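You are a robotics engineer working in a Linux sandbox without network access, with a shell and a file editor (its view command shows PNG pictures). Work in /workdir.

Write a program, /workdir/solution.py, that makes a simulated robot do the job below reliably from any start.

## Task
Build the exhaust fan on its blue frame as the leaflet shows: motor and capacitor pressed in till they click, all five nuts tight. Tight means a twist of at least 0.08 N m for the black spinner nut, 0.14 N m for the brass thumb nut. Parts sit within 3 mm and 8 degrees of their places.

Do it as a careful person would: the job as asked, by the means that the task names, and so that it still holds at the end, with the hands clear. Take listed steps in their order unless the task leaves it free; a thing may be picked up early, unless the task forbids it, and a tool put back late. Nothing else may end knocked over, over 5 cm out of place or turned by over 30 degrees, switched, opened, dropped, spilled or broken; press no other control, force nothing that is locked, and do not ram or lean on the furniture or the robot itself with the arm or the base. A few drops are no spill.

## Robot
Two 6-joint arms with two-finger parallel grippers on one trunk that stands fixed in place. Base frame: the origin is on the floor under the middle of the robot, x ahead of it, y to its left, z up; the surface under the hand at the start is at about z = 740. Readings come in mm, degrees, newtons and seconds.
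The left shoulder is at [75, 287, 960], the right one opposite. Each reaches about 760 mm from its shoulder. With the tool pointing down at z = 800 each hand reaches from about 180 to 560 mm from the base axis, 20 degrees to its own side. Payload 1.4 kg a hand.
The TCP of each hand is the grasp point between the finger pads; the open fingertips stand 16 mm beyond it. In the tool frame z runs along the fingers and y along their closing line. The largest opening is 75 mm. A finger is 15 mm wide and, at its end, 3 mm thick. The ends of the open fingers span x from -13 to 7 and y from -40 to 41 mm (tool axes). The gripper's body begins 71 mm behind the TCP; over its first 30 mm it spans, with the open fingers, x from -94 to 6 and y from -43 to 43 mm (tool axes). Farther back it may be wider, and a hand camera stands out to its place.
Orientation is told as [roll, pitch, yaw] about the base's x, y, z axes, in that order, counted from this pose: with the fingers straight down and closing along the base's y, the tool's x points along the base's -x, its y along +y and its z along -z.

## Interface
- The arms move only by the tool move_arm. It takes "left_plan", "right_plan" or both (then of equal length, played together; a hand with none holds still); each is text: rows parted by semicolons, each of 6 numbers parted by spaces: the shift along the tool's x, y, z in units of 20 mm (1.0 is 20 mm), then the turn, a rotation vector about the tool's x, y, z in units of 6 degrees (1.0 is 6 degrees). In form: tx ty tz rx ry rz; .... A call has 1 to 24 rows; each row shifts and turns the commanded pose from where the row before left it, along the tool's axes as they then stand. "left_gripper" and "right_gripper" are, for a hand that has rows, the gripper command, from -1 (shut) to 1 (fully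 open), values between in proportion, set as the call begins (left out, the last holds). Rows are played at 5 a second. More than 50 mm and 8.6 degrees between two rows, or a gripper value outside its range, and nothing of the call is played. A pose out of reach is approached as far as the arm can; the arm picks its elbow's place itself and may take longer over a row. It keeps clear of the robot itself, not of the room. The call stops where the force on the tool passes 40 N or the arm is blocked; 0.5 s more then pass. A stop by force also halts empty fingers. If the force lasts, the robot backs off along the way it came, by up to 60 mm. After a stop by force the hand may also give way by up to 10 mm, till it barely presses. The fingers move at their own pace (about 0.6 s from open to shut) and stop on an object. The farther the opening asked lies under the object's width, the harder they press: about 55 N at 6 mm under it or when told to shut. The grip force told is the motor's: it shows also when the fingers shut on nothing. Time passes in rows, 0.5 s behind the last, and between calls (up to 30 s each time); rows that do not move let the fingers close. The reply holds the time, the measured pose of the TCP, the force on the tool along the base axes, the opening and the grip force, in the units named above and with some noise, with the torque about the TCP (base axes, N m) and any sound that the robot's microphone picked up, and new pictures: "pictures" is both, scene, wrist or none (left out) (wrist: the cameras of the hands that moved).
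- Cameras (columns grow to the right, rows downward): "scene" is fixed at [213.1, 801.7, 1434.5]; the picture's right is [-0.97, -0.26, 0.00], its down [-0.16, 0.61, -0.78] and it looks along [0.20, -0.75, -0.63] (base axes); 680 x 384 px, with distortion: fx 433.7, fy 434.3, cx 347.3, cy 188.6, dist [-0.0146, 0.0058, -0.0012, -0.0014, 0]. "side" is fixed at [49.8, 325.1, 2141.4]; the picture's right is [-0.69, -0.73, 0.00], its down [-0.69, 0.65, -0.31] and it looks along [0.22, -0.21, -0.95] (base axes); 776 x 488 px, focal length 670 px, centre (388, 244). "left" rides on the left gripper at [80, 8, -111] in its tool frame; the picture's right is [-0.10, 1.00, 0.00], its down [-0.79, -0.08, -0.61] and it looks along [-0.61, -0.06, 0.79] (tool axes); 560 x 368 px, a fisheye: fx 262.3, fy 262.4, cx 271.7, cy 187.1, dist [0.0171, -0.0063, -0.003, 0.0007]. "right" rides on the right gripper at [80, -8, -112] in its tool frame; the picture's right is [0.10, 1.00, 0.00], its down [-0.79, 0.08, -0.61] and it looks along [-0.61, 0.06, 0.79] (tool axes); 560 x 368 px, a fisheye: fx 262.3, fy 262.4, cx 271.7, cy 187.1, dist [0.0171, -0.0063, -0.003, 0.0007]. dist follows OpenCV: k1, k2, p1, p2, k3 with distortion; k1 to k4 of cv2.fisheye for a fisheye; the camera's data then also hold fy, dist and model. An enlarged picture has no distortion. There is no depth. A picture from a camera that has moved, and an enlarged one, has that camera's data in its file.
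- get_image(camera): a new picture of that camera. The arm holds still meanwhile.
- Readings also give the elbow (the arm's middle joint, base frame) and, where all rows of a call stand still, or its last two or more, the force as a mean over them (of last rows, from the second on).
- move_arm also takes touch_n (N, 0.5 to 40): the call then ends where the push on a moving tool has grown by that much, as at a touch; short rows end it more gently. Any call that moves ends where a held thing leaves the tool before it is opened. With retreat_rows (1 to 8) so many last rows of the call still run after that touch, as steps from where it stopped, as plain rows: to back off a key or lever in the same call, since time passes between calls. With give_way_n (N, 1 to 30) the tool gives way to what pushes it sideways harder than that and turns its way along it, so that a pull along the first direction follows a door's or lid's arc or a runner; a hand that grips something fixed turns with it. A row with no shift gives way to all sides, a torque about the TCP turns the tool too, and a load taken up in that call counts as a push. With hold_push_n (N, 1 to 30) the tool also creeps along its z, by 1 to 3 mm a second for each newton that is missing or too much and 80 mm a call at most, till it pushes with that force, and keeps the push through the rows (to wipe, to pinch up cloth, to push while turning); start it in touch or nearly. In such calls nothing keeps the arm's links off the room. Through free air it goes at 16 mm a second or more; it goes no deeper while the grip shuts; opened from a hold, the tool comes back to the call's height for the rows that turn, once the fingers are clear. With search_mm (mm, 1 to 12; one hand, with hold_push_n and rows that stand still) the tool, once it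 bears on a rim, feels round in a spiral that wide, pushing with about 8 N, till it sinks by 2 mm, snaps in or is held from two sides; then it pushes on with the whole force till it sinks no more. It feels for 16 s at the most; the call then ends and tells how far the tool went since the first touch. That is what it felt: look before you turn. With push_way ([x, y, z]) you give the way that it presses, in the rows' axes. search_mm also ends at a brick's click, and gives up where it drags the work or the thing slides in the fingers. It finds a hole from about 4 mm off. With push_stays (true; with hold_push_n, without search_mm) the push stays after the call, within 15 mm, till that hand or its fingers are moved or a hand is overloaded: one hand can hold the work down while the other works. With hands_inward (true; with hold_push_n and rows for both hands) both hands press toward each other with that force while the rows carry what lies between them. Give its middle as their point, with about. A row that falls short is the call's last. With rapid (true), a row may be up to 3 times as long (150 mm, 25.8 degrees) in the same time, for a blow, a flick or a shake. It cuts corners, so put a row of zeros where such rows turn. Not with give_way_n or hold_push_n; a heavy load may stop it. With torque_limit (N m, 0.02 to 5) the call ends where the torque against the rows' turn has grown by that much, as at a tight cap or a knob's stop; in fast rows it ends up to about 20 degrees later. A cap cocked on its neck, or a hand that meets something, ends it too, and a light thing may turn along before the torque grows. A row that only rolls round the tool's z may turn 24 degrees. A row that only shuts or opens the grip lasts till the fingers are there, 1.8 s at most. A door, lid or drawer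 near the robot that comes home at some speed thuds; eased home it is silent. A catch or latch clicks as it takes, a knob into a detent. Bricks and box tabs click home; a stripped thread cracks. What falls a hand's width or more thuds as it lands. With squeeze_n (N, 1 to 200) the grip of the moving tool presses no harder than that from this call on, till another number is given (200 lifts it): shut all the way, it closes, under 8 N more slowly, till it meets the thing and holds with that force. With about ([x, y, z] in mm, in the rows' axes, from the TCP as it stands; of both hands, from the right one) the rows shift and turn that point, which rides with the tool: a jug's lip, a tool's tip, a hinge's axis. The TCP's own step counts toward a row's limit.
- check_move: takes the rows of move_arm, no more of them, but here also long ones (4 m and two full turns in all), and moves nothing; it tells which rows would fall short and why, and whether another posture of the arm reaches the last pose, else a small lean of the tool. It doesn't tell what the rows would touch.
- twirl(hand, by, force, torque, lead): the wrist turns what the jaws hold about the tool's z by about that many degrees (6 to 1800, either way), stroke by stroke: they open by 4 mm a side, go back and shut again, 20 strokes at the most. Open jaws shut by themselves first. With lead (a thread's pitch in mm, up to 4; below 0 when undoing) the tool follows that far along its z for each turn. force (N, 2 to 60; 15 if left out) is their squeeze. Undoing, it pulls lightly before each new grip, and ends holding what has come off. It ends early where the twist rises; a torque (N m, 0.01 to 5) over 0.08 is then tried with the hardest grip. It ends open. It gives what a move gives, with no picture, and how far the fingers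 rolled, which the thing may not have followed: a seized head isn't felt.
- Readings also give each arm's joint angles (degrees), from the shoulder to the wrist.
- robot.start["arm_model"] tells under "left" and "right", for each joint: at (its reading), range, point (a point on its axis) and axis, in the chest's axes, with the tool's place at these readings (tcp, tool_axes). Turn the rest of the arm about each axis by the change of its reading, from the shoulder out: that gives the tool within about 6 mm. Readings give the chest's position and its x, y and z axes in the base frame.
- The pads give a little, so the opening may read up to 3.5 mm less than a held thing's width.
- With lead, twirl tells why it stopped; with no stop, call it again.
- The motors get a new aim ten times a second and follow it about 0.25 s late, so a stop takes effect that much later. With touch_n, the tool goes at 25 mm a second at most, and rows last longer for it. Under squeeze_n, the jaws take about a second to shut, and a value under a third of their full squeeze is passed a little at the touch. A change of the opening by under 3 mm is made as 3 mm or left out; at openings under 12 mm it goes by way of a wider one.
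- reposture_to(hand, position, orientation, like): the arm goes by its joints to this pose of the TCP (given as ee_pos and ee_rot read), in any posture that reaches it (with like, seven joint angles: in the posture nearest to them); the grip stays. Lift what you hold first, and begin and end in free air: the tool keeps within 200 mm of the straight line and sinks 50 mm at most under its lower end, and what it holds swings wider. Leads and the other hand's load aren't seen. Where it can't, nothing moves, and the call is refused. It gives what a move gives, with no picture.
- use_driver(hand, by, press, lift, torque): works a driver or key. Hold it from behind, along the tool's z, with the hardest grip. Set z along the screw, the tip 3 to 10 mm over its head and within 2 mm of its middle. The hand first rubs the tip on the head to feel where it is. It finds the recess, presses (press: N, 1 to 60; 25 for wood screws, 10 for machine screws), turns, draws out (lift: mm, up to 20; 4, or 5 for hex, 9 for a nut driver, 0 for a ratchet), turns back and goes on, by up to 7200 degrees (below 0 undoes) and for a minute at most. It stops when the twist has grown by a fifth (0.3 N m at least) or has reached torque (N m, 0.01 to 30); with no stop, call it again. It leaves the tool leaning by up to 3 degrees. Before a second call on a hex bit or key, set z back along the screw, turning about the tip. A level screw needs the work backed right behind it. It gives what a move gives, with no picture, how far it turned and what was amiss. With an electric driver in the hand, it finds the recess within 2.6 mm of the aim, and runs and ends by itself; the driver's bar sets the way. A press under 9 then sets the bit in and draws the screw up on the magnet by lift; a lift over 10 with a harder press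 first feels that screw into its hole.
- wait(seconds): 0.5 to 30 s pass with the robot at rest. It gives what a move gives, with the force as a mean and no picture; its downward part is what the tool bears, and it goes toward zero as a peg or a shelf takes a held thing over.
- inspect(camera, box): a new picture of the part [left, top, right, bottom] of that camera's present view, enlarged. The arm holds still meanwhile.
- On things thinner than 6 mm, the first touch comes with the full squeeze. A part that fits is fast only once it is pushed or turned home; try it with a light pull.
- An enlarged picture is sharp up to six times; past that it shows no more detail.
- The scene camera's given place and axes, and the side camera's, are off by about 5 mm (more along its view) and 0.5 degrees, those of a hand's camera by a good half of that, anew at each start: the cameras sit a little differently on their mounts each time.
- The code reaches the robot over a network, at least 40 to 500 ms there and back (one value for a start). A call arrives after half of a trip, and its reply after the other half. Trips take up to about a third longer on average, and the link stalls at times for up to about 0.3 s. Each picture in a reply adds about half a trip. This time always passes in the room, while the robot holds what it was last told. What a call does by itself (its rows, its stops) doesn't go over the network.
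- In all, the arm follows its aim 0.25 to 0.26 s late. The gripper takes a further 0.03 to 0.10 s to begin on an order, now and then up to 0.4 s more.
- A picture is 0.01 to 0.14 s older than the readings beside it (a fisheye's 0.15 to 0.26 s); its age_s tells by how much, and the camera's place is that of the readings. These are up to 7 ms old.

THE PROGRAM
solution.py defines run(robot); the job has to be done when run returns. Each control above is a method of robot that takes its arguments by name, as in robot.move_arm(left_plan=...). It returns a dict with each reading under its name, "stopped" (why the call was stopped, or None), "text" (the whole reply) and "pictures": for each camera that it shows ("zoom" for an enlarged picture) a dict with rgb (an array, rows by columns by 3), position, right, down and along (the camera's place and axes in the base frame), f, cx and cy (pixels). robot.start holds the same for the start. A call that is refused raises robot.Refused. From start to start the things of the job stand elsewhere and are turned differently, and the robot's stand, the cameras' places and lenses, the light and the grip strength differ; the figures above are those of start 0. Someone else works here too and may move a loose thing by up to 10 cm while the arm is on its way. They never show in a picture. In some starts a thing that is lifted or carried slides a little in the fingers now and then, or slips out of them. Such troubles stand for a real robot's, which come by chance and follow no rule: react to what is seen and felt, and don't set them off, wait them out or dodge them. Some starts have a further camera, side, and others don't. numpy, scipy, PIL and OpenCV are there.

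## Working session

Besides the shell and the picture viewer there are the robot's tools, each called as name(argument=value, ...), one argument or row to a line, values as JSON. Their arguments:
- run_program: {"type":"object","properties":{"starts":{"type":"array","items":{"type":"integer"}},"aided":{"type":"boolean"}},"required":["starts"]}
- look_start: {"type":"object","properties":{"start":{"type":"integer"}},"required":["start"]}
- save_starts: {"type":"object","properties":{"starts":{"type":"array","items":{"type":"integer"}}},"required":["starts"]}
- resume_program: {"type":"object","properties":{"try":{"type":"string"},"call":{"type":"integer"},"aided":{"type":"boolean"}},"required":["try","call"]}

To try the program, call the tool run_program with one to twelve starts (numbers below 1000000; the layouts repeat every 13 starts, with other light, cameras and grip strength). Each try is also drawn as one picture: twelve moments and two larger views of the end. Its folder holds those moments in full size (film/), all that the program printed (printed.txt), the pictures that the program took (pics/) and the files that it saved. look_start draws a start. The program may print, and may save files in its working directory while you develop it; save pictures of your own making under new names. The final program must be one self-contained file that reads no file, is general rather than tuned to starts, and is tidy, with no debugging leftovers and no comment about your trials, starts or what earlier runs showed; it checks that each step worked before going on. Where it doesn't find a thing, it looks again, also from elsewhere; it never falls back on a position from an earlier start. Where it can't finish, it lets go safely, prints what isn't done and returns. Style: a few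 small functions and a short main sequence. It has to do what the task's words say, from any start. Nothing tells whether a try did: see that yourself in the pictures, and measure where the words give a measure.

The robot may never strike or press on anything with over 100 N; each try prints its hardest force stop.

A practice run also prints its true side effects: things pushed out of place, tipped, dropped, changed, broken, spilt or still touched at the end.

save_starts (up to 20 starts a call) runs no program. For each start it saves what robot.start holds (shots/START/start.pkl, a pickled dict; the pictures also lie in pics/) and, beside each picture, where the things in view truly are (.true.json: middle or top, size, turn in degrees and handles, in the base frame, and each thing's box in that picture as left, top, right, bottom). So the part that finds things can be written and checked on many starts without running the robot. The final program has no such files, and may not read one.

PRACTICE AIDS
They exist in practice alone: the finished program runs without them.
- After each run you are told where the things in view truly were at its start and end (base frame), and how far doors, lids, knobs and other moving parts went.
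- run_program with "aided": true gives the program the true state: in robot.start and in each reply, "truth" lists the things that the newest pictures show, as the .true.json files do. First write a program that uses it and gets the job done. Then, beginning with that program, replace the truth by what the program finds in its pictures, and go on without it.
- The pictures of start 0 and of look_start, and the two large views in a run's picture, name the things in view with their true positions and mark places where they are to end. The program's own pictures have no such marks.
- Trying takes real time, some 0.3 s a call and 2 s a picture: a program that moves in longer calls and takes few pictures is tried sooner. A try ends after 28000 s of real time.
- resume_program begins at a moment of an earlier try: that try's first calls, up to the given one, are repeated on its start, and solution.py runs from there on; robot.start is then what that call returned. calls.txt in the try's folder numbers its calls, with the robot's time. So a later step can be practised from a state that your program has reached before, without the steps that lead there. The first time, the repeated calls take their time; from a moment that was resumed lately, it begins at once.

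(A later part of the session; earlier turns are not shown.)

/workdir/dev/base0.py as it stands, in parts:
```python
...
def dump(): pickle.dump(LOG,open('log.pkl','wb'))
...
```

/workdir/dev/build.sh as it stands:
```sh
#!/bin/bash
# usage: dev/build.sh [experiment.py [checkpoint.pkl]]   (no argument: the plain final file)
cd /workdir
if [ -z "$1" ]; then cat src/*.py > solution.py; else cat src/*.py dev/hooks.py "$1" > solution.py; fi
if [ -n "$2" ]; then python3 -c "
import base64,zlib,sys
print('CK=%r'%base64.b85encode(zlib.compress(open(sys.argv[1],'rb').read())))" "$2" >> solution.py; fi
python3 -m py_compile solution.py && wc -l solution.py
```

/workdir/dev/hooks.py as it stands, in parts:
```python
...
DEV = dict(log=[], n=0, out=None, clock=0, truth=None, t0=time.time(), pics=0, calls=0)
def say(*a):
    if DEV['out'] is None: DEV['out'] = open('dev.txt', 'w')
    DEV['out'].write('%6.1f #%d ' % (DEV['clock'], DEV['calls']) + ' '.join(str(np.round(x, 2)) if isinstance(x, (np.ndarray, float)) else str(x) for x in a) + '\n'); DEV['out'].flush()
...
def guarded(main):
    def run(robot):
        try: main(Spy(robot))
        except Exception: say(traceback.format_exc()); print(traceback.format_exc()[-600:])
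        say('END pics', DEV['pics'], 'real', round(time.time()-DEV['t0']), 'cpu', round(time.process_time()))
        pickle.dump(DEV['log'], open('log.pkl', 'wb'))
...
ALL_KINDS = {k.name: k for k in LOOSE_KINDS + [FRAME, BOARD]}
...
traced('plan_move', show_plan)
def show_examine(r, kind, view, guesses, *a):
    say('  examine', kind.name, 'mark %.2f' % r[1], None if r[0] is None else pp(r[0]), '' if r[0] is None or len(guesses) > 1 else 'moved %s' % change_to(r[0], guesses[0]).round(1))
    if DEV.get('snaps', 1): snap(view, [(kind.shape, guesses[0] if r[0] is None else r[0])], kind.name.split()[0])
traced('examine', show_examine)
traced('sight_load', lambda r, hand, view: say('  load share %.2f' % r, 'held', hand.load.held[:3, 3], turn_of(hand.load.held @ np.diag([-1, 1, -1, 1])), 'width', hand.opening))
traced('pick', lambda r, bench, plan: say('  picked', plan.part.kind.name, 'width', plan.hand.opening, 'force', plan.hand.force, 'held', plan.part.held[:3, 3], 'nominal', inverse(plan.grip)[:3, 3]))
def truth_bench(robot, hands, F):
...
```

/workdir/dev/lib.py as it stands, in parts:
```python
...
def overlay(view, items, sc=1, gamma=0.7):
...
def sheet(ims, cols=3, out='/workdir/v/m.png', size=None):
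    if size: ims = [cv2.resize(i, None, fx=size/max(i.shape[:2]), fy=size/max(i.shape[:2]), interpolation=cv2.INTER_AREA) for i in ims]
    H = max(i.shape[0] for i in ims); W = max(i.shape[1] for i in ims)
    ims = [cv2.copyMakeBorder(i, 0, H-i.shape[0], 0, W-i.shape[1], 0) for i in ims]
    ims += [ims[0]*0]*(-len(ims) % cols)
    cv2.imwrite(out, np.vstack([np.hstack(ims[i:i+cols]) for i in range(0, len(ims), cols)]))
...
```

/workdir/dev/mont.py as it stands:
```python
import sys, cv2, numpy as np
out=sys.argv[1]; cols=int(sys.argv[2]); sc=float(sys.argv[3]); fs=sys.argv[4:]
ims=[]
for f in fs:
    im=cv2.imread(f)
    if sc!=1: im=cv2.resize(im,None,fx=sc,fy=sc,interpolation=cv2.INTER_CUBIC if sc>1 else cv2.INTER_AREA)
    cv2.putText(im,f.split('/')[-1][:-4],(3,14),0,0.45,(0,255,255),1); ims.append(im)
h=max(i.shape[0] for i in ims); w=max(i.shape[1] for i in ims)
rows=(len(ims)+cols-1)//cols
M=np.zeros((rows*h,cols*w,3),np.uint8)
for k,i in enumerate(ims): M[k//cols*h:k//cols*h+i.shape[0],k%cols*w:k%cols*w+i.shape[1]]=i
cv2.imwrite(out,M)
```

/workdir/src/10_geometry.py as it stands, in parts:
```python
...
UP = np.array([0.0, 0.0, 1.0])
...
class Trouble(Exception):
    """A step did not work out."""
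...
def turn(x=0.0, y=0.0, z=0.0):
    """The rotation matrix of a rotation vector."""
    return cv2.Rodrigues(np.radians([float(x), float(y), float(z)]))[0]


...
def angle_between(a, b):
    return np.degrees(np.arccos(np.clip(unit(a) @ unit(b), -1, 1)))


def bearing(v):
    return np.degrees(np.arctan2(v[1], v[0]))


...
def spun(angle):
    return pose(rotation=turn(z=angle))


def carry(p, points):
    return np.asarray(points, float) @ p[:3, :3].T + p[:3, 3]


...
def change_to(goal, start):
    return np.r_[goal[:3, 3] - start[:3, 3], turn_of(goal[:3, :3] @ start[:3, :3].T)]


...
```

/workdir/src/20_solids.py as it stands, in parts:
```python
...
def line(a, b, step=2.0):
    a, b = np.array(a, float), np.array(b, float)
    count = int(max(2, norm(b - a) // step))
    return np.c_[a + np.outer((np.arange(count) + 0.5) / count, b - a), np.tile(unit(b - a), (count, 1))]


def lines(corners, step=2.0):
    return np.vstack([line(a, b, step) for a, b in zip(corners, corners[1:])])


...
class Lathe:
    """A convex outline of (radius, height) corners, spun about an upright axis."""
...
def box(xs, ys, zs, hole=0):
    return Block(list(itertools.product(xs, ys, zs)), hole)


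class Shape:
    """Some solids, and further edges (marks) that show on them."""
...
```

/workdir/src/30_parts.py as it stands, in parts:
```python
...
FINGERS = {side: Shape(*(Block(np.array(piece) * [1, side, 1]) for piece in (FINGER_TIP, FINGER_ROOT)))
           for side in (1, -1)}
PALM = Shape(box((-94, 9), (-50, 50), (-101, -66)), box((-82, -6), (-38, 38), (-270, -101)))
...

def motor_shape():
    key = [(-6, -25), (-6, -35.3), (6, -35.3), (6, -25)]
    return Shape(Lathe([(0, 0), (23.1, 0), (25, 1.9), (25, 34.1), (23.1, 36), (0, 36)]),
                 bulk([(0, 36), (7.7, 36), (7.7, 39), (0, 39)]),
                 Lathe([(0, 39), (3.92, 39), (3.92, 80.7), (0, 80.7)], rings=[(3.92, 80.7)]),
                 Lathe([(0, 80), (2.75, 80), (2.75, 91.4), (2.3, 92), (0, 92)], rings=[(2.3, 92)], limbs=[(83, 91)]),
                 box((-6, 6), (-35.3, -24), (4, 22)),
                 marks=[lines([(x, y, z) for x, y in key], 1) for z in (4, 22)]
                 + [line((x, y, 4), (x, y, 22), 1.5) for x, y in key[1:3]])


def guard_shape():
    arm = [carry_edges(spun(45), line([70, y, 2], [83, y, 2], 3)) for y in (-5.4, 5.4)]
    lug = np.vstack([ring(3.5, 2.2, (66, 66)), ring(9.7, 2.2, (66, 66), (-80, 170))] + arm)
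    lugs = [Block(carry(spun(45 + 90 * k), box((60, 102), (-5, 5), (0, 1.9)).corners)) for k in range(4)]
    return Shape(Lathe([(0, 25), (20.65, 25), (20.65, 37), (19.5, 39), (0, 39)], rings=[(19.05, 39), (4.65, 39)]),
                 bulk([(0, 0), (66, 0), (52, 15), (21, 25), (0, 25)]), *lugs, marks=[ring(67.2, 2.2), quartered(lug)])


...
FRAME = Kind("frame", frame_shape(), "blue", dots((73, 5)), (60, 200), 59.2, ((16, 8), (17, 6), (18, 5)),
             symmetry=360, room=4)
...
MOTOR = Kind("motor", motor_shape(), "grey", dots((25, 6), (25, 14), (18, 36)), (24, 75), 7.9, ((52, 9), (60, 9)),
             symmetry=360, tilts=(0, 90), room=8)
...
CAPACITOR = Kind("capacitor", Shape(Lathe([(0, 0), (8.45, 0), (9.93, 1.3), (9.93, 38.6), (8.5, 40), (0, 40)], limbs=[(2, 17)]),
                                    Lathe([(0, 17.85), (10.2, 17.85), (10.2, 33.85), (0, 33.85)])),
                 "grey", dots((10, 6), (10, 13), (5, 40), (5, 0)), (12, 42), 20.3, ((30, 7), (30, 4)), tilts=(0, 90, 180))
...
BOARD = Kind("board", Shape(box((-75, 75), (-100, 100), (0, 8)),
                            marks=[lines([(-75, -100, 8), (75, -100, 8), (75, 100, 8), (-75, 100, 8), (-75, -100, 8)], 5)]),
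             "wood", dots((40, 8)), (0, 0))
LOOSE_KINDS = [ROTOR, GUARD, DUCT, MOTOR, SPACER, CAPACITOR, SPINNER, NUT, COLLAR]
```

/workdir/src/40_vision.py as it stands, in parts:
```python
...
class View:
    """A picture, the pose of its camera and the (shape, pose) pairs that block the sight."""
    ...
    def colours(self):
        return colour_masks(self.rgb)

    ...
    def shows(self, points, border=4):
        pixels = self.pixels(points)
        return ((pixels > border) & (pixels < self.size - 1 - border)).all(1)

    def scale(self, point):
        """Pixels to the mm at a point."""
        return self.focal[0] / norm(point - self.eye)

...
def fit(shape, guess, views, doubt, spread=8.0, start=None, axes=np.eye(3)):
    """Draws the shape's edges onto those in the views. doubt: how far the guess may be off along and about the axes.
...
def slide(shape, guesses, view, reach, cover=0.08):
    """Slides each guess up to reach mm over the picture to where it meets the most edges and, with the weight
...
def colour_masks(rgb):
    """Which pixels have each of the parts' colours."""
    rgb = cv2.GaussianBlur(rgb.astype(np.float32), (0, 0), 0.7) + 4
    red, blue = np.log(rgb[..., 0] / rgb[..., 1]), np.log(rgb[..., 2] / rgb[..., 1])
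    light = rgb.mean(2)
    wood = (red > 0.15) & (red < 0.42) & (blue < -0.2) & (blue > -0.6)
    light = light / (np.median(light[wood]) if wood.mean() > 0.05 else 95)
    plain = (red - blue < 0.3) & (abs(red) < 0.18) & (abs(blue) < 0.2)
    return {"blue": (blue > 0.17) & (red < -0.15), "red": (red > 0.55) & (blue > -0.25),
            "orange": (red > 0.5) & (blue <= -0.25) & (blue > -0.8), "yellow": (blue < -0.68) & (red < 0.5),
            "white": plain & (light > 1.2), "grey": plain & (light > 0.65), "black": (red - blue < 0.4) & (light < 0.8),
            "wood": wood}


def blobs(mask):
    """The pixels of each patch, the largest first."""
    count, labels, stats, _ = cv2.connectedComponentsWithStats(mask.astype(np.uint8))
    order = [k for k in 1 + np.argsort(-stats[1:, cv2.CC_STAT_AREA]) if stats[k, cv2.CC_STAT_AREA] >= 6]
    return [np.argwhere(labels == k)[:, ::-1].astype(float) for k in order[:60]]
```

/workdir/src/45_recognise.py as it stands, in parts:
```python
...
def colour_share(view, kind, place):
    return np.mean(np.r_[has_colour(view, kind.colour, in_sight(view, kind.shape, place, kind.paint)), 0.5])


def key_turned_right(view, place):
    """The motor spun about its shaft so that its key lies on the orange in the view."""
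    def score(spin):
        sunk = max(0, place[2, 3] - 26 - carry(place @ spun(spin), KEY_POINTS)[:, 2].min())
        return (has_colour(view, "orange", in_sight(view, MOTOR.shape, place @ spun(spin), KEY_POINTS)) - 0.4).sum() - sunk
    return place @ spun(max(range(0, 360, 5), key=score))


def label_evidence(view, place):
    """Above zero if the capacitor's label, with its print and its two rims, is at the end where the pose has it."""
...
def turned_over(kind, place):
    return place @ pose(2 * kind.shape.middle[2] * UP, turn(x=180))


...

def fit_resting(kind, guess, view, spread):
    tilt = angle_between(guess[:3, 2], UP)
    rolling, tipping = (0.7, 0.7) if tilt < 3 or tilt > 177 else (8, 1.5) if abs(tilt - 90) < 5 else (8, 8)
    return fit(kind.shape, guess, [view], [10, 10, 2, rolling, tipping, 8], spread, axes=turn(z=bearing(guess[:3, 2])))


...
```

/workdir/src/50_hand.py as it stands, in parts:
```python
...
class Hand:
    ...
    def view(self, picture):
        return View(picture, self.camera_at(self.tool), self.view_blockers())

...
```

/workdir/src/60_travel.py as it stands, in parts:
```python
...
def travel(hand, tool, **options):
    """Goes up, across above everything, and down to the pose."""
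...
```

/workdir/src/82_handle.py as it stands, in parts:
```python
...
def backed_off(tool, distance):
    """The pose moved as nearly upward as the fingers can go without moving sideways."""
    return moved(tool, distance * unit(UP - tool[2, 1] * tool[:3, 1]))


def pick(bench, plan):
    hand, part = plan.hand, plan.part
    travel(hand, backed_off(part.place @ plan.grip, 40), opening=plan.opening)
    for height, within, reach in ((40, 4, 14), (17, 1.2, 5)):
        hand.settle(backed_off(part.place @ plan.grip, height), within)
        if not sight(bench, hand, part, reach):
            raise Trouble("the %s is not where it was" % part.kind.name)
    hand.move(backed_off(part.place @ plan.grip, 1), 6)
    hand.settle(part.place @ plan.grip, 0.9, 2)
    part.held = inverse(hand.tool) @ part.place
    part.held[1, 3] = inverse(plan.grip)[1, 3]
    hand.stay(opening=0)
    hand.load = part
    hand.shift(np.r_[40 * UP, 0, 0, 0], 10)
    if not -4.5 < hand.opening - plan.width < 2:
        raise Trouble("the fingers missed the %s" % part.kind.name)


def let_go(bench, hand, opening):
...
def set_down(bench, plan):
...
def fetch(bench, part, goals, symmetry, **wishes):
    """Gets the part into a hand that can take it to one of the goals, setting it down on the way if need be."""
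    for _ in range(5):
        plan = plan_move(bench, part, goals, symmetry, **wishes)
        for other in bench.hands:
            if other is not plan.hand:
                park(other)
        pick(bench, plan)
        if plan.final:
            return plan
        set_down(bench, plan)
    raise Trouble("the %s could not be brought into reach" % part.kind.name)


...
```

```bash
cd /workdir && sed -i 's/print(traceback.format_exc()\[-600:\])/print(traceback.format_exc()[-120:])/' dev/hooks.py; cut -c1-220 runs/014_start0/dev.txt | head -5; cd runs/014_start0;  python3 ../../dev/mont.py ../../v/m.png 2 1 $(ls o*.jpg | head -8)
```

```text
   0.0 #107 PLAN motor left via [571.8 -138.5 763.5|t89.7 b95 y-174.4] -> [470.0 96.0 740.0|t0.0 b0 y40.0] w 7.9 lean 45 -> 45 j [-32.  74.  43.  26. -31.  47.] [ -7.  65.  66.  60. -45. -72.]
 181.0 #114   examine motor mark 0.30 [572.0 -148.2 764.6|t90.1 b95 y4.7] moved [ 0.2 -9.7  1.1 -7.7 86.  -0.5]
 181.0 #114 Traceback (most recent call last):
  File "solution.py", line 1414, in run
    try: main(Spy(robot))
```

View /workdir/v/m.png

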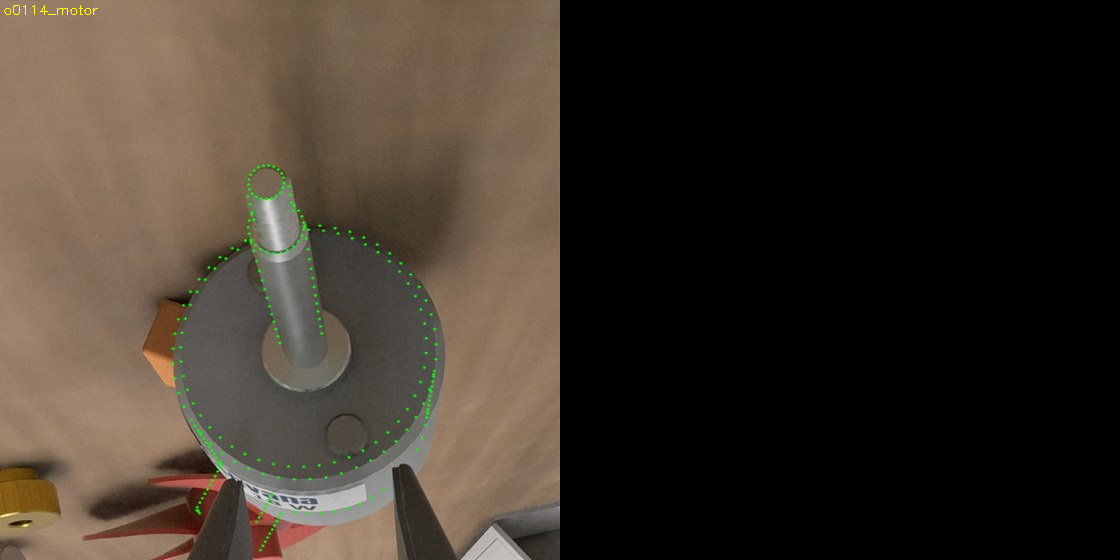

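```bash
cd /workdir && df -h . | tail -1; ls runs/014_start0/pics; python3 - <<'E'
p='src/30_parts.py'; s=open(p).read()
a=s.index('def motor_shape'); b=s.index('def guard_shape')
s=s[:a]+'''MOTOR_BODY = Shape(Lathe([(0, 0), (23.1, 0), (25, 1.9), (25, 34.1), (23.1, 36), (0, 36)]),
                   Lathe([(0, 36), (7.7, 36), (7.7, 39), (0, 39)], rings=[(7.7, 39)], limbs=[]),
                   Lathe([(0, 39), (3.92, 39), (3.92, 80.7), (0, 80.7)], rings=[(3.92, 80.7)]),
                   Lathe([(0, 80), (2.75, 80), (2.75, 91.4), (2.3, 92), (0, 92)], rings=[(2.3, 92)], limbs=[(83, 91)]))


def motor_shape():
    key = [(-6, -25), (-6, -35.3), (6, -35.3), (6, -25)]
    return Shape(*MOTOR_BODY.solids, box((-6, 6), (-35.3, -24), (4, 22)),
                 marks=[lines([(x, y, z) for x, y in key], 1) for z in (4, 22)]
                 + [line((x, y, 4), (x, y, 22), 1.5) for x, y in key[1:3]])


'''+s[b:]
open(p,'w').write(s)
p='src/40_vision.py'; s=open(p).read()
s=s.replace('''"red": (red > 0.55) & (blue > -0.25),
            "orange": (red > 0.5) & (blue <= -0.25) & (blue > -0.8),''','''"red": (red > 0.55) & (blue > -0.4 * red),
            "orange": (red > 0.45) & (blue <= -0.4 * red) & (blue > -0.8),''')
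open(p,'w').write(s)
p='src/45_recognise.py'; s=open(p).read()
s=s.replace('''- 0.4).sum() - sunk
    return place @ spun(max(range(0, 360, 5), key=score))''','''- 0.4).sum() - sunk
    return place @ spun(max(range(-180, 180, 5), key=lambda spin: score(spin) - abs(spin) / 100))''')
a=s.index('def fit_resting'); s=s[:a]+'''def fit_resting(shape, guess, view, spread):
    tilt = angle_between(guess[:3, 2], UP)
    rolling, tipping = (0.7, 0.7) if tilt < 3 or tilt > 177 else (8, 1.5) if abs(tilt - 90) < 5 else (8, 8)
    return fit(shape, guess, [view], [10, 10, 2, rolling, tipping, 8], spread, axes=turn(z=bearing(guess[:3, 2])))


def examine(kind, view, guesses, reach):
    """The pose near one of the guesses that fits the view best, and a mark from 0 to 1."""
    shape, best = MOTOR_BODY if kind is MOTOR else kind.shape, (None, 0.0)
    for tilt in {round(angle_between(guess[:3, 2], UP)) for guess in guesses}:
        alike = [guess for guess in guesses if round(angle_between(guess[:3, 2], UP)) == tilt]
        for start in slide(shape, alike, view, reach)[:4] + alike * (len(alike) == 1):
            place, share = fit_resting(shape, start, view, max(12, 3 * view.scale(start[:3, 3])))
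            if kind is MOTOR:
                place = fit_resting(kind.shape, key_turned_right(view, place), view, 6)[0]
                share *= 1 if view.shows(carry(place, [90 * UP]))[0] else 0.7
            if kind is CAPACITOR and share > 0.3 and label_evidence(view, place) < 0:
                place, share = fit_resting(shape, turned_over(kind, place), view, 4)
            mark = share * min(1, colour_share(view, kind, place) / 0.7) * (0.9 if tilt > 170 else 1)
            if mark > best[1]:
                best = place, mark
    return best
'''
open(p,'w').write(s)
p='dev/hooks.py'; s=open(p).read()
s=s.replace('''    if DEV.get('snaps', 1)''','''    if r[1] < DEV.get('keep', 0.62): keep_view(view, 'ex', kind=kind.name, guesses=guesses, args=a, result=r)
    if DEV.get('snaps', 1)''')
s=s.replace('''def show_examine''','''def keep_view(view, tag, **more):
    names = {id(k.shape): n for n, k in ALL_KINDS.items()}; names.update({id(PALM): 'palm', id(FINGERS[1]): 'f1', id(FINGERS[-1]): 'f-1'})
    pickle.dump(dict(png=cv2.imencode('.png', view.rgb)[1], f=view.focal, c=view.centre, fisheye=view.fisheye, camera=view.camera, blockers=[(names.get(id(s)), p) for s, p in view.blockers], **more), open('v%04d_%s.pkl' % (DEV['calls'], tag), 'wb'))
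def show_examine''')
open(p,'w').write(s)
open('dev/lib.py','a').write('''def load_view(path):
    d=pickle.load(open(path,'rb')); S={k.name:k.shape for k in LOOSE_KINDS+[FRAME,BOARD]}; S.update({'palm':PALM,'f1':FINGERS[1],'f-1':FINGERS[-1]})
    pic=dict(rgb=cv2.imdecode(d['png'],1),f=d['f'][0],fy=d['f'][1],cx=d['c'][0],cy=d['c'][1])
    if d['fisheye'] is not None: pic.update(model='fisheye',dist=d['fisheye'])
    if 'kind' in d: d['kind']={k.name:k for k in LOOSE_KINDS+[FRAME,BOARD]}[d['kind']]
    return View(pic,d['camera'],[(S[n],p) for n,p in d['blockers'] if n]),d
''')
E
python3 dev/t4.py | cut -c1-600; dev/build.sh exp/e4.py runs/012_start0/ck_107_frame.pkl
```

```text
/dev/vda        252G  2.0G   80G   3% /
132_zoom.json
132_zoom.png
140_zoom.json
140_zoom.png
collar 3:0.93/t0(0)/z2/r0.23 4:0.91/t0(0)/z-0/r0.42 37:0.95/t0(0)/z-0/r0.28 38:0.95/t0(0)/z-1/r0.40 39:0.99/t0(0)/z-1/r0.44
collar time 0.3
rotor 5:0.92/t0(0)/z0 6:0.86/t0(0)/z0 7:0.79/t0(0)/z-1 64:0.93/t0(0)/z-0 65:0.89/t0(0)/z-0 66:0.74/t0(0)/z-1
rotor time 0.1
spacer 8:0.55/t0(0)/z8/r0.07 9:0.69/t0(0)/z8/r0.11 10:0.77/t0(0)/z7/r0.28 40:0.55/t0(0)/z8/r0.12 41:0.63/t0(0)/z8/r0.06 42:0.74/t0(0)/z6/r0.09 72:0.63/t0(0)/z9/r0.08 73:0.64/t0(0)/z9/r0.15 74:0.49/t0(0)/z9/r0.15
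spacer time 0.7
motor 11:0.61/t89(90)/z-2/r0.26 12:0.09/t89(90)/z-0/r0.20 13:0.65/t90(90)/z-3/r0.20 43:0.61/t90(90)/z2/r0.36 44:0.51/t89(90)/z0/r0.28 45:0.30/t89(90)/z0/r0.41
motor time 1.8
capacitor 14:0.73/t90(90)/z-1/L9.1/y123/r0.10 15:0.76/t90(90)/z1/L9.9/y123/r0.19 16:0.76/t90(90)/z-0/L2.2/y123/r0.17 46:0.70/t89(90)/z2/L6.9/y172/r0.06 47:0.68/t89(90)/z-1/L8.7/y172/r0.10 48:0.45/t89(90)/z-1/L0.3/y172/r0.26
capacitor time 0.6
spinner nut 17:0.80/t0(0)/z-0 18:0.88/t0(0)/z1 19:0.77/t0(0)/z-0 49:0.75/t0(0)/z-0 50:0.83/t0(0)/z-0 51:0.15/t0(0)/z-1
spinner nut time 0.5
thumb nut 20:0.73/t0(0)/z-0/r0.23 21:0.82/t0(0)/z-0/r0.20 22:0.54/t0(0)/z-0/r0.37 23:0.84/t0(0)/z-0/r0.25 24:0.86/t0(0)/z0/r0.24 25:0.87/t0(0)/z-1/r0.32 26:0.42/t89(90)/z-0/r0.44 27:0.87/t89(90)/z1/r0.41 28:0.62/t51(52)/z-0/r0.53 29:0.24/t89(52)/z0/r0.06 30:0.11/t90(52)/z-0/r0.10 52:0.82/t0(0)/z-0/r0.29 53:0.98/t0(0)/z-1/r0.32 54:0.94/t0(0)/z-1/r0.30 55:0.76/t0(0)/z-0/r0.30 56:0.99/t0(0)/z-0/r0.23 57:0.99/t0(0)/z-1/r0.28 58:0.63/t0(0)/z8/r0.32 59:0.94/t0(0)/z9/r0.31 60:0.94/t0(0)/z8/r0.26 75:0.74/t0(0)/z9/r0.27 76:0.67/t0(0)/z9/r0.32 77:0.81/t0(0)/z9/r0.31
thumb nut time 0.8
duct 31:0.98/t0(0)/z-2 32:0.98/t0(0)/z2 33:0.69/t0(0)/z2 67:0.99/t0(0)/z-1 68:1.00/t0(0)/z-1
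duct time 0.3
guard 34:0.88/t0(0)/z-1 35:0.83/t0(0)/z-0 36:0.47/t0(0)/z1 69:0.88/t0(0)/z-1 70:0.68/t0(0)/z0 71:0.19/t0(0)/z-0
guard time 0.3
1521 solution.py
```

resume_program(
  try="012_start0",
  call=107,
  aided=true,
)

```text
start 0: the program ran to its end; ended at 192 s after 10 calls; force stops 0; side effects: none; picture: runs/015_start0/film.png
truly, at the start (base frame, mm): blue exhaust fan frame middle [466.0, 63.0, 791.0], turned -93.0 degrees; yellow shaft collar middle [451.0, -110.0, 746.0], turned -125.0 degrees; small red rotor middle [282.0, 52.0, 755.0], turned -121.0 degrees; cream duct ring middle [375.0, 307.0, 756.0], turned -96.0 degrees; small black guard middle [557.0, 255.0, 759.0], turned 178.0 degrees; long spacer middle [368.0, -85.0, 786.0], turned 90.0 degrees; long spacer middle [368.0, -135.0, 786.0], turned 90.0 degrees; long spacer middle [368.0, -185.0, 786.0], turned 90.0 degrees; long spacer middle [368.0, -235.0, 786.0], turned 90.0 degrees; small grey motor middle [569.0, -94.0, 762.0], turned -175.0 degrees; small round capacitor middle [447.0, -293.0, 750.0], turned -71.0 degrees; black spinner nut middle [346.0, -288.0, 749.0], turned -7.0 degrees; brass thumb nut middle [238.0, -323.0, 747.0], turned 77.0 degrees; brass thumb nut middle [490.0, -210.0, 747.0], turned 107.0 degrees; brass thumb nut middle [286.0, -319.0, 747.0], turned -39.0 degrees; brass thumb nut middle [213.0, -138.0, 747.0], turned -171.0 degrees
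truly, at the end (base frame, mm): blue exhaust fan frame middle [308.0, 51.0, 791.0], turned 0.0 degrees; yellow shaft collar middle [451.0, -110.0, 746.0], turned -125.0 degrees; small red rotor middle [552.0, -273.0, 755.0], turned 10.0 degrees; cream duct ring middle [375.0, 307.0, 756.0], turned -96.0 degrees; small black guard middle [557.0, 255.0, 759.0], turned 178.0 degrees; long spacer middle [368.0, -85.0, 786.0], turned 90.0 degrees; long spacer middle [368.0, -135.0, 786.0], turned 90.0 degrees; long spacer middle [368.0, -185.0, 786.0], turned 90.0 degrees; long spacer middle [368.0, -235.0, 786.0], turned 90.0 degrees; small grey motor middle [569.0, -94.0, 762.0], turned -175.0 degrees; small round capacitor middle [447.0, -293.0, 750.0], turned -71.0 degrees; black spinner nut middle [346.0, -288.0, 749.0], turned -7.0 degrees; brass thumb nut middle [238.0, -323.0, 747.0], turned 77.0 degrees; brass thumb nut middle [490.0, -210.0, 747.0], turned 107.0 degrees; brass thumb nut middle [286.0, -319.0, 747.0], turned -39.0 degrees; brass thumb nut middle [213.0, -138.0, 747.0], turned -171.0 degrees
pick
    raise Trouble("the %s is not where it was" % part.kind.name)
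<run_path>.Trouble: the motor is not where it was
```

```bash
cd /workdir && cut -c1-220 runs/015_start0/dev.txt | head -4; ls runs/015_start0; cd runs/015_start0;  python3 ../../dev/mont.py ../../v/m.png 2 1 $(ls o*.jpg | head -8)
```

```text
   0.0 #107 PLAN motor left via [571.8 -138.5 763.5|t89.7 b95 y-174.4] -> [470.0 96.0 740.0|t0.0 b0 y40.0] w 7.9 lean 45 -> 45 j [-32.  74.  43.  26. -31.  47.] [ -7.  65.  66.  60. -45. -72.]
 178.5 #111   examine motor mark 0.52 [571.0 -142.5 765.5|t89.6 b95 y4.6] moved [-0.9 -4.   2.  -7.1 80.8  0.2]
 191.8 #117   examine motor mark 0.00 None 
 191.8 #117 Traceback (most recent call last):
calls.txt
dev.txt
film
film.png
log.pkl
o0111_motor.jpg
o0117_motor.jpg
pics
printed.txt
solution.py
v0111_ex.pkl
v0117_ex.pkl
```

View /workdir/v/m.png

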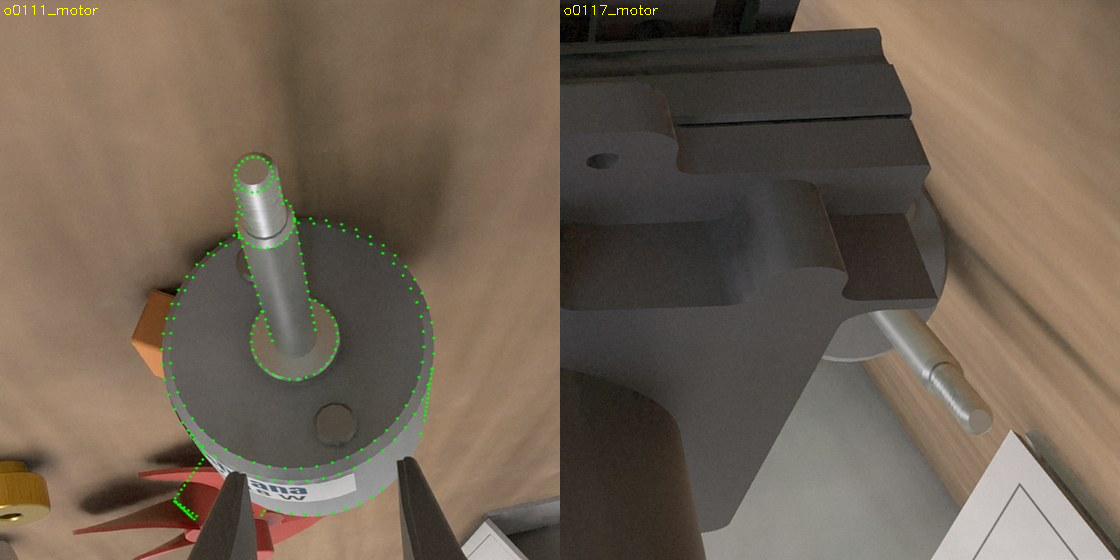

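```bash
cd /workdir && python3 - <<'E'
import sys; sys.path.insert(0,'/workdir/dev')
from lib import *
v,d=load_view('runs/015_start0/v0111_ex.pkl')
rgb=cv2.GaussianBlur(v.rgb.astype(np.float32),(0,0),1.5)+4
for n,(x,y) in dict(key=(150,315),key2=(152,355),rot1=(200,495),rot2=(130,525),rot3=(170,478),rot4=(280,535),wood=(450,150),shadow=(150,265),nut=(20,490),motor=(370,300)).items():
    c=rgb[y,x]; print(n,c,np.log(c[0]/c[1]).round(2),np.log(c[2]/c[1]).round(2),[k for k in v.colours if v.colours[k][y,x]])
P=d['result'][0]
for sp in(20,12,6):
    Q,q=fit(MOTOR_BODY,P,[v],[10,10,5,8,4,8],sp,axes=turn(z=95)); print(Q[:3,3],Q[:3,2],q)
import glob,json
rows=[]
for s in range(13):
    st=pickle.load(open(f'shots/{s}/start.pkl','rb'))
    for c in('left','right'):
        rgb=st['pictures'][c]['rgb'].astype(np.float32)+4; r,b=np.log(rgb[...,0]/rgb[...,1]),np.log(rgb[...,2]/rgb[...,1]); w=(r>.1)&(r<.5)&(b<-.12)&(b>-.7)
        rows.append('%d%s %.2f r%.2f b%.2f L%d'%(s,c[0],w.mean(),np.median(r[w]),np.median(b[w]),np.median(rgb.mean(2)[w])))
print(' | '.join(rows))
sheet([overlay(v,[(MOTOR_BODY,Q)])],1)
E
```

```text
key [81.33 41.37 18.15] 0.68 -0.82 []
key2 [197.79 113.92  64.02] 0.55 -0.58 ['orange']
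rot1 [74.94 23.75 16.34] 1.15 -0.37 ['red']
rot2 [79.62 30.45 22.16] 0.96 -0.32 ['red']
rot3 [147.41  61.93  52.58] 0.87 -0.16 ['red']
rot4 [170.98  69.49  61.48] 0.9 -0.12 ['red']
wood [76.12 59.27 42.31] 0.25 -0.34 ['wood']
shadow [91.17 71.54 55.33] 0.24 -0.26 ['wood']
nut [94.81 57.36 10.53] 0.5 -1.69 []
motor [45.96 42.59 38.18] 0.08 -0.11 ['black']
[ 570.93 -142.37  765.74] [-0.09  1.    0.  ] 0.6593891382217407
[ 570.93 -142.37  765.73] [-0.09  1.    0.  ] 0.659407913684845
[ 570.93 -142.37  765.74] [-0.09  1.    0.  ] 0.659335732460022
0l 0.35 r0.25 b-0.26 L98 | 0r 0.52 r0.30 b-0.31 L92 | 1l 0.35 r0.22 b-0.28 L106 | 1r 0.53 r0.26 b-0.26 L118 | 2l 0.38 r0.28 b-0.37 L88 | 2r 0.48 r0.24 b-0.32 L105 | 3l 0.40 r0.28 b-0.33 L103 | 3r 0.57 r0.28 b-0.33 L108 | 4l 0.31 r0.21 b-0.26 L95 | 4r 0.43 r0.19 b-0.26 L117 | 5l 0.31 r0.23 b-0.28 L101 | 5r 0.48 r0.22 b-0.29 L94 | 6l 0.41 r0.25 b-0.31 L120 | 6r 0.53 r0.25 b-0.34 L119 | 7l 0.33 r0.26 b-0.29 L125 | 7r 0.46 r0.24 b-0.28 L117 | 8l 0.41 r0.26 b-0.30 L100 | 8r 0.53 r0.22 b-0.29 L107 | 9l 0.40 r0.25 b-0.34 L122 | 9r 0.57 r0.28 b-0.33 L117 | 10l 0.35 r0.23 b-0.25 L116 | 10r 0.53 r0.18 b-0.23 L162 | 11l 0.38 r0.19 b-0.30 L112 | 11r 0.54 r0.24 b-0.34 L119 | 12l 0.42 r0.30 b-0.33 L98 | 12r 0.59 r0.26 b-0.32 L106
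```

View /workdir/v/m.png

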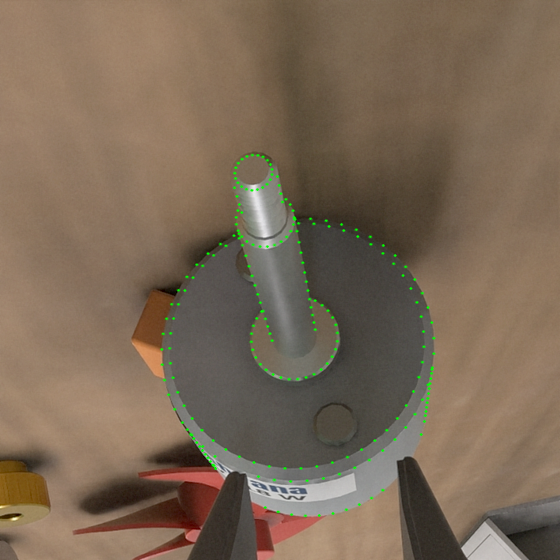

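```bash
cd /workdir && python3 - <<'E'
p='src/40_vision.py'; s=open(p).read()
a=s.index('    wood = (red > 0.15)'); b=s.index('def blobs')
s=s[:a]+'''    hue, depth = np.degrees(np.arctan2(-blue, red)), np.hypot(red, blue)
    wood = (hue > 32) & (hue < 72) & (depth > 0.25) & (depth < 0.68)
    light = light / (np.median(light[wood]) if wood.mean() > 0.05 else 95)
    plain = (red - blue < 0.3) & (abs(red) < 0.18) & (abs(blue) < 0.2)
    return {"blue": (blue > 0.17) & (red < -0.15), "red": (depth > 0.55) & (abs(hue) < 28),
            "orange": (depth > 0.65) & (hue > 32) & (hue < 58), "yellow": (depth > 0.7) & (hue > 62) & (hue < 105),
            "white": plain & (light > 1.2), "grey": plain & (light > 0.65), "black": (red - blue < 0.4) & (light < 0.8),
            "wood": wood}


'''+s[b:]
open(p,'w').write(s)
p='src/82_handle.py'; s=open(p).read()
s=s.replace('''    hand, part = plan.hand, plan.part
    travel(hand, backed_off(part.place @ plan.grip, 40), opening=plan.opening)
''','''    """Takes the part. Tells if it did: one that lies otherwise than planned needs a new plan."""
    hand, part, planned = plan.hand, plan.part, plan.part.place
    travel(hand, backed_off(planned @ plan.grip, 40), opening=plan.opening)
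''')
s=s.replace('''            raise Trouble("the %s is not where it was" % part.kind.name)
''','''            raise Trouble("the %s is not where it was" % part.kind.name)
        if abs(change_to(part.place, planned)).max() > 12:
            return False
''')
s=s.replace('''        raise Trouble("the fingers missed the %s" % part.kind.name)
''','''        raise Trouble("the fingers missed the %s" % part.kind.name)
    return True
''')
s=s.replace('''        pick(bench, plan)
        if plan.final:
            return plan
        set_down(bench, plan)
''','''        if pick(bench, plan):
            if plan.final:
                return plan
            set_down(bench, plan)
''').replace("for _ in range(5):\n        plan = plan_move","for _ in range(7):\n        plan = plan_move")
open(p,'w').write(s)
p='dev/hooks.py'; s=open(p).read()
s=s.replace("lambda r, bench, plan: say('  picked'","lambda r, bench, plan: r and say('  picked'")
open(p,'w').write(s)
E
python3 dev/t4.py | grep -E "^(motor|thumb|collar|rotor) [0-9n]" | cut -c1-300; dev/build.sh exp/e4.py runs/012_start0/ck_107_frame.pkl
```

```text
collar 3:0.93/t0(0)/z2/r0.23 4:0.91/t0(0)/z-0/r0.42 37:0.95/t0(0)/z-0/r0.28 38:0.95/t0(0)/z-1/r0.40 39:0.99/t0(0)/z-1/r0.44
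rotor 5:0.92/t0(0)/z0 6:0.86/t0(0)/z0 7:0.79/t0(0)/z-1 64:0.93/t0(0)/z-0 65:0.89/t0(0)/z-0 66:0.74/t0(0)/z-1
motor 11:0.61/t89(90)/z-2/r0.18 12:0.08/t89(90)/z0/r0.20 13:0.65/t90(90)/z-3/r0.19 43:0.61/t90(90)/z2/r0.36 44:0.51/t89(90)/z0/r0.28 45:0.29/t90(90)/z-0/r0.40
thumb nut 20:0.73/t0(0)/z-0/r0.23 21:0.82/t0(0)/z-0/r0.20 22:0.56/t0(0)/z-0/r0.37 23:0.84/t0(0)/z-0/r0.25 24:0.86/t0(0)/z0/r0.24 25:0.87/t0(0)/z-1/r0.32 26:0.40/t89(90)/z-0/r0.44 27:0.87/t89(90)/z1/r0.41 28:0.62/t51(52)/z-0/r0.53 29:0.24/t89(52)/z0/r0.06 30:0.11/t90(52)/z-0/r0.18 52:0.82/t0(0)/z-0/r
thumb nut time 0.8
1526 solution.py
```

resume_program(
  try="012_start0",
  call=107,
  aided=true,
)

```text
start 0: the program ran to its end; ended at 181 s after 7 calls; force stops 0; side effects: none; picture: runs/016_start0/film.png
truly, at the start (base frame, mm): blue exhaust fan frame middle [466.0, 63.0, 791.0], turned -93.0 degrees; yellow shaft collar middle [451.0, -110.0, 746.0], turned -125.0 degrees; small red rotor middle [282.0, 52.0, 755.0], turned -121.0 degrees; cream duct ring middle [375.0, 307.0, 756.0], turned -96.0 degrees; small black guard middle [557.0, 255.0, 759.0], turned 178.0 degrees; long spacer middle [368.0, -85.0, 786.0], turned 90.0 degrees; long spacer middle [368.0, -135.0, 786.0], turned 90.0 degrees; long spacer middle [368.0, -185.0, 786.0], turned 90.0 degrees; long spacer middle [368.0, -235.0, 786.0], turned 90.0 degrees; small grey motor middle [569.0, -94.0, 762.0], turned -175.0 degrees; small round capacitor middle [447.0, -293.0, 750.0], turned -71.0 degrees; black spinner nut middle [346.0, -288.0, 749.0], turned -7.0 degrees; brass thumb nut middle [238.0, -323.0, 747.0], turned 77.0 degrees; brass thumb nut middle [490.0, -210.0, 747.0], turned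 107.0 degrees; brass thumb nut middle [286.0, -319.0, 747.0], turned -39.0 degrees; brass thumb nut middle [213.0, -138.0, 747.0], turned -171.0 degrees
truly, at the end (base frame, mm): blue exhaust fan frame middle [308.0, 51.0, 791.0], turned 0.0 degrees; yellow shaft collar middle [451.0, -110.0, 746.0], turned -125.0 degrees; small red rotor middle [552.0, -273.0, 755.0], turned 10.0 degrees; cream duct ring middle [375.0, 307.0, 756.0], turned -96.0 degrees; small black guard middle [557.0, 255.0, 759.0], turned 178.0 degrees; long spacer middle [368.0, -85.0, 786.0], turned 90.0 degrees; long spacer middle [368.0, -135.0, 786.0], turned 90.0 degrees; long spacer middle [368.0, -185.0, 786.0], turned 90.0 degrees; long spacer middle [368.0, -235.0, 786.0], turned 90.0 degrees; small grey motor middle [569.0, -94.0, 762.0], turned -175.0 degrees; small round capacitor middle [447.0, -293.0, 750.0], turned -71.0 degrees; black spinner nut middle [346.0, -288.0, 749.0], turned -7.0 degrees; brass thumb nut middle [238.0, -323.0, 747.0], turned 77.0 degrees; brass thumb nut middle [490.0, -210.0, 747.0], turned 107.0 degrees; brass thumb nut middle [286.0, -319.0, 747.0], turned -39.0 degrees; brass thumb nut middle [213.0, -138.0, 747.0], turned -171.0 degrees
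pick
    raise Trouble("the %s is not where it was" % part.kind.name)
<run_path>.Trouble: the motor is not where it was
```

```bash
cd /workdir && cut -c1-220 runs/016_start0/dev.txt | head -3; python3 - <<'E'
import sys,glob; sys.path.insert(0,'/workdir/dev')
from lib import *
ims=[]
v,d=load_view(glob.glob('runs/016_start0/v*_ex.pkl')[0]); g=d['guesses']
for st in slide(MOTOR_BODY,g,v,14)+g:
    P,q=fit_resting(MOTOR_BODY,st,v,max(12,3*v.scale(st[:3,3]))); print(st[:3,3],P[:3,3],q,colour_share(v,MOTOR,P)); ims+=[overlay(v,[(MOTOR_BODY,st),(MOTOR_BODY,P)])]
sheet(ims,2)
E
```

```text
   0.0 #107 PLAN motor left via [571.8 -138.5 763.5|t89.7 b95 y-174.4] -> [470.0 96.0 740.0|t0.0 b0 y40.0] w 7.9 lean 45 -> 45 j [-32.  74.  43.  26. -31.  47.] [ -7.  65.  66.  60. -45. -72.]
 180.9 #114   examine motor mark 0.21 [573.3 -149.1 763.0|t90.5 b95 y-176.0] moved [  1.4 -10.6  -0.5  -1.4   6.7  -0.4]
 180.9 #114 Traceback (most recent call last):
[ 573.08 -148.29  763.5 ] [ 572.88 -147.28  763.1 ] 0.29291173815727234 0.5
[ 571.85 -138.52  763.5 ] [ 571.75 -143.6   763.64] 0.2615602910518646 0.5
```

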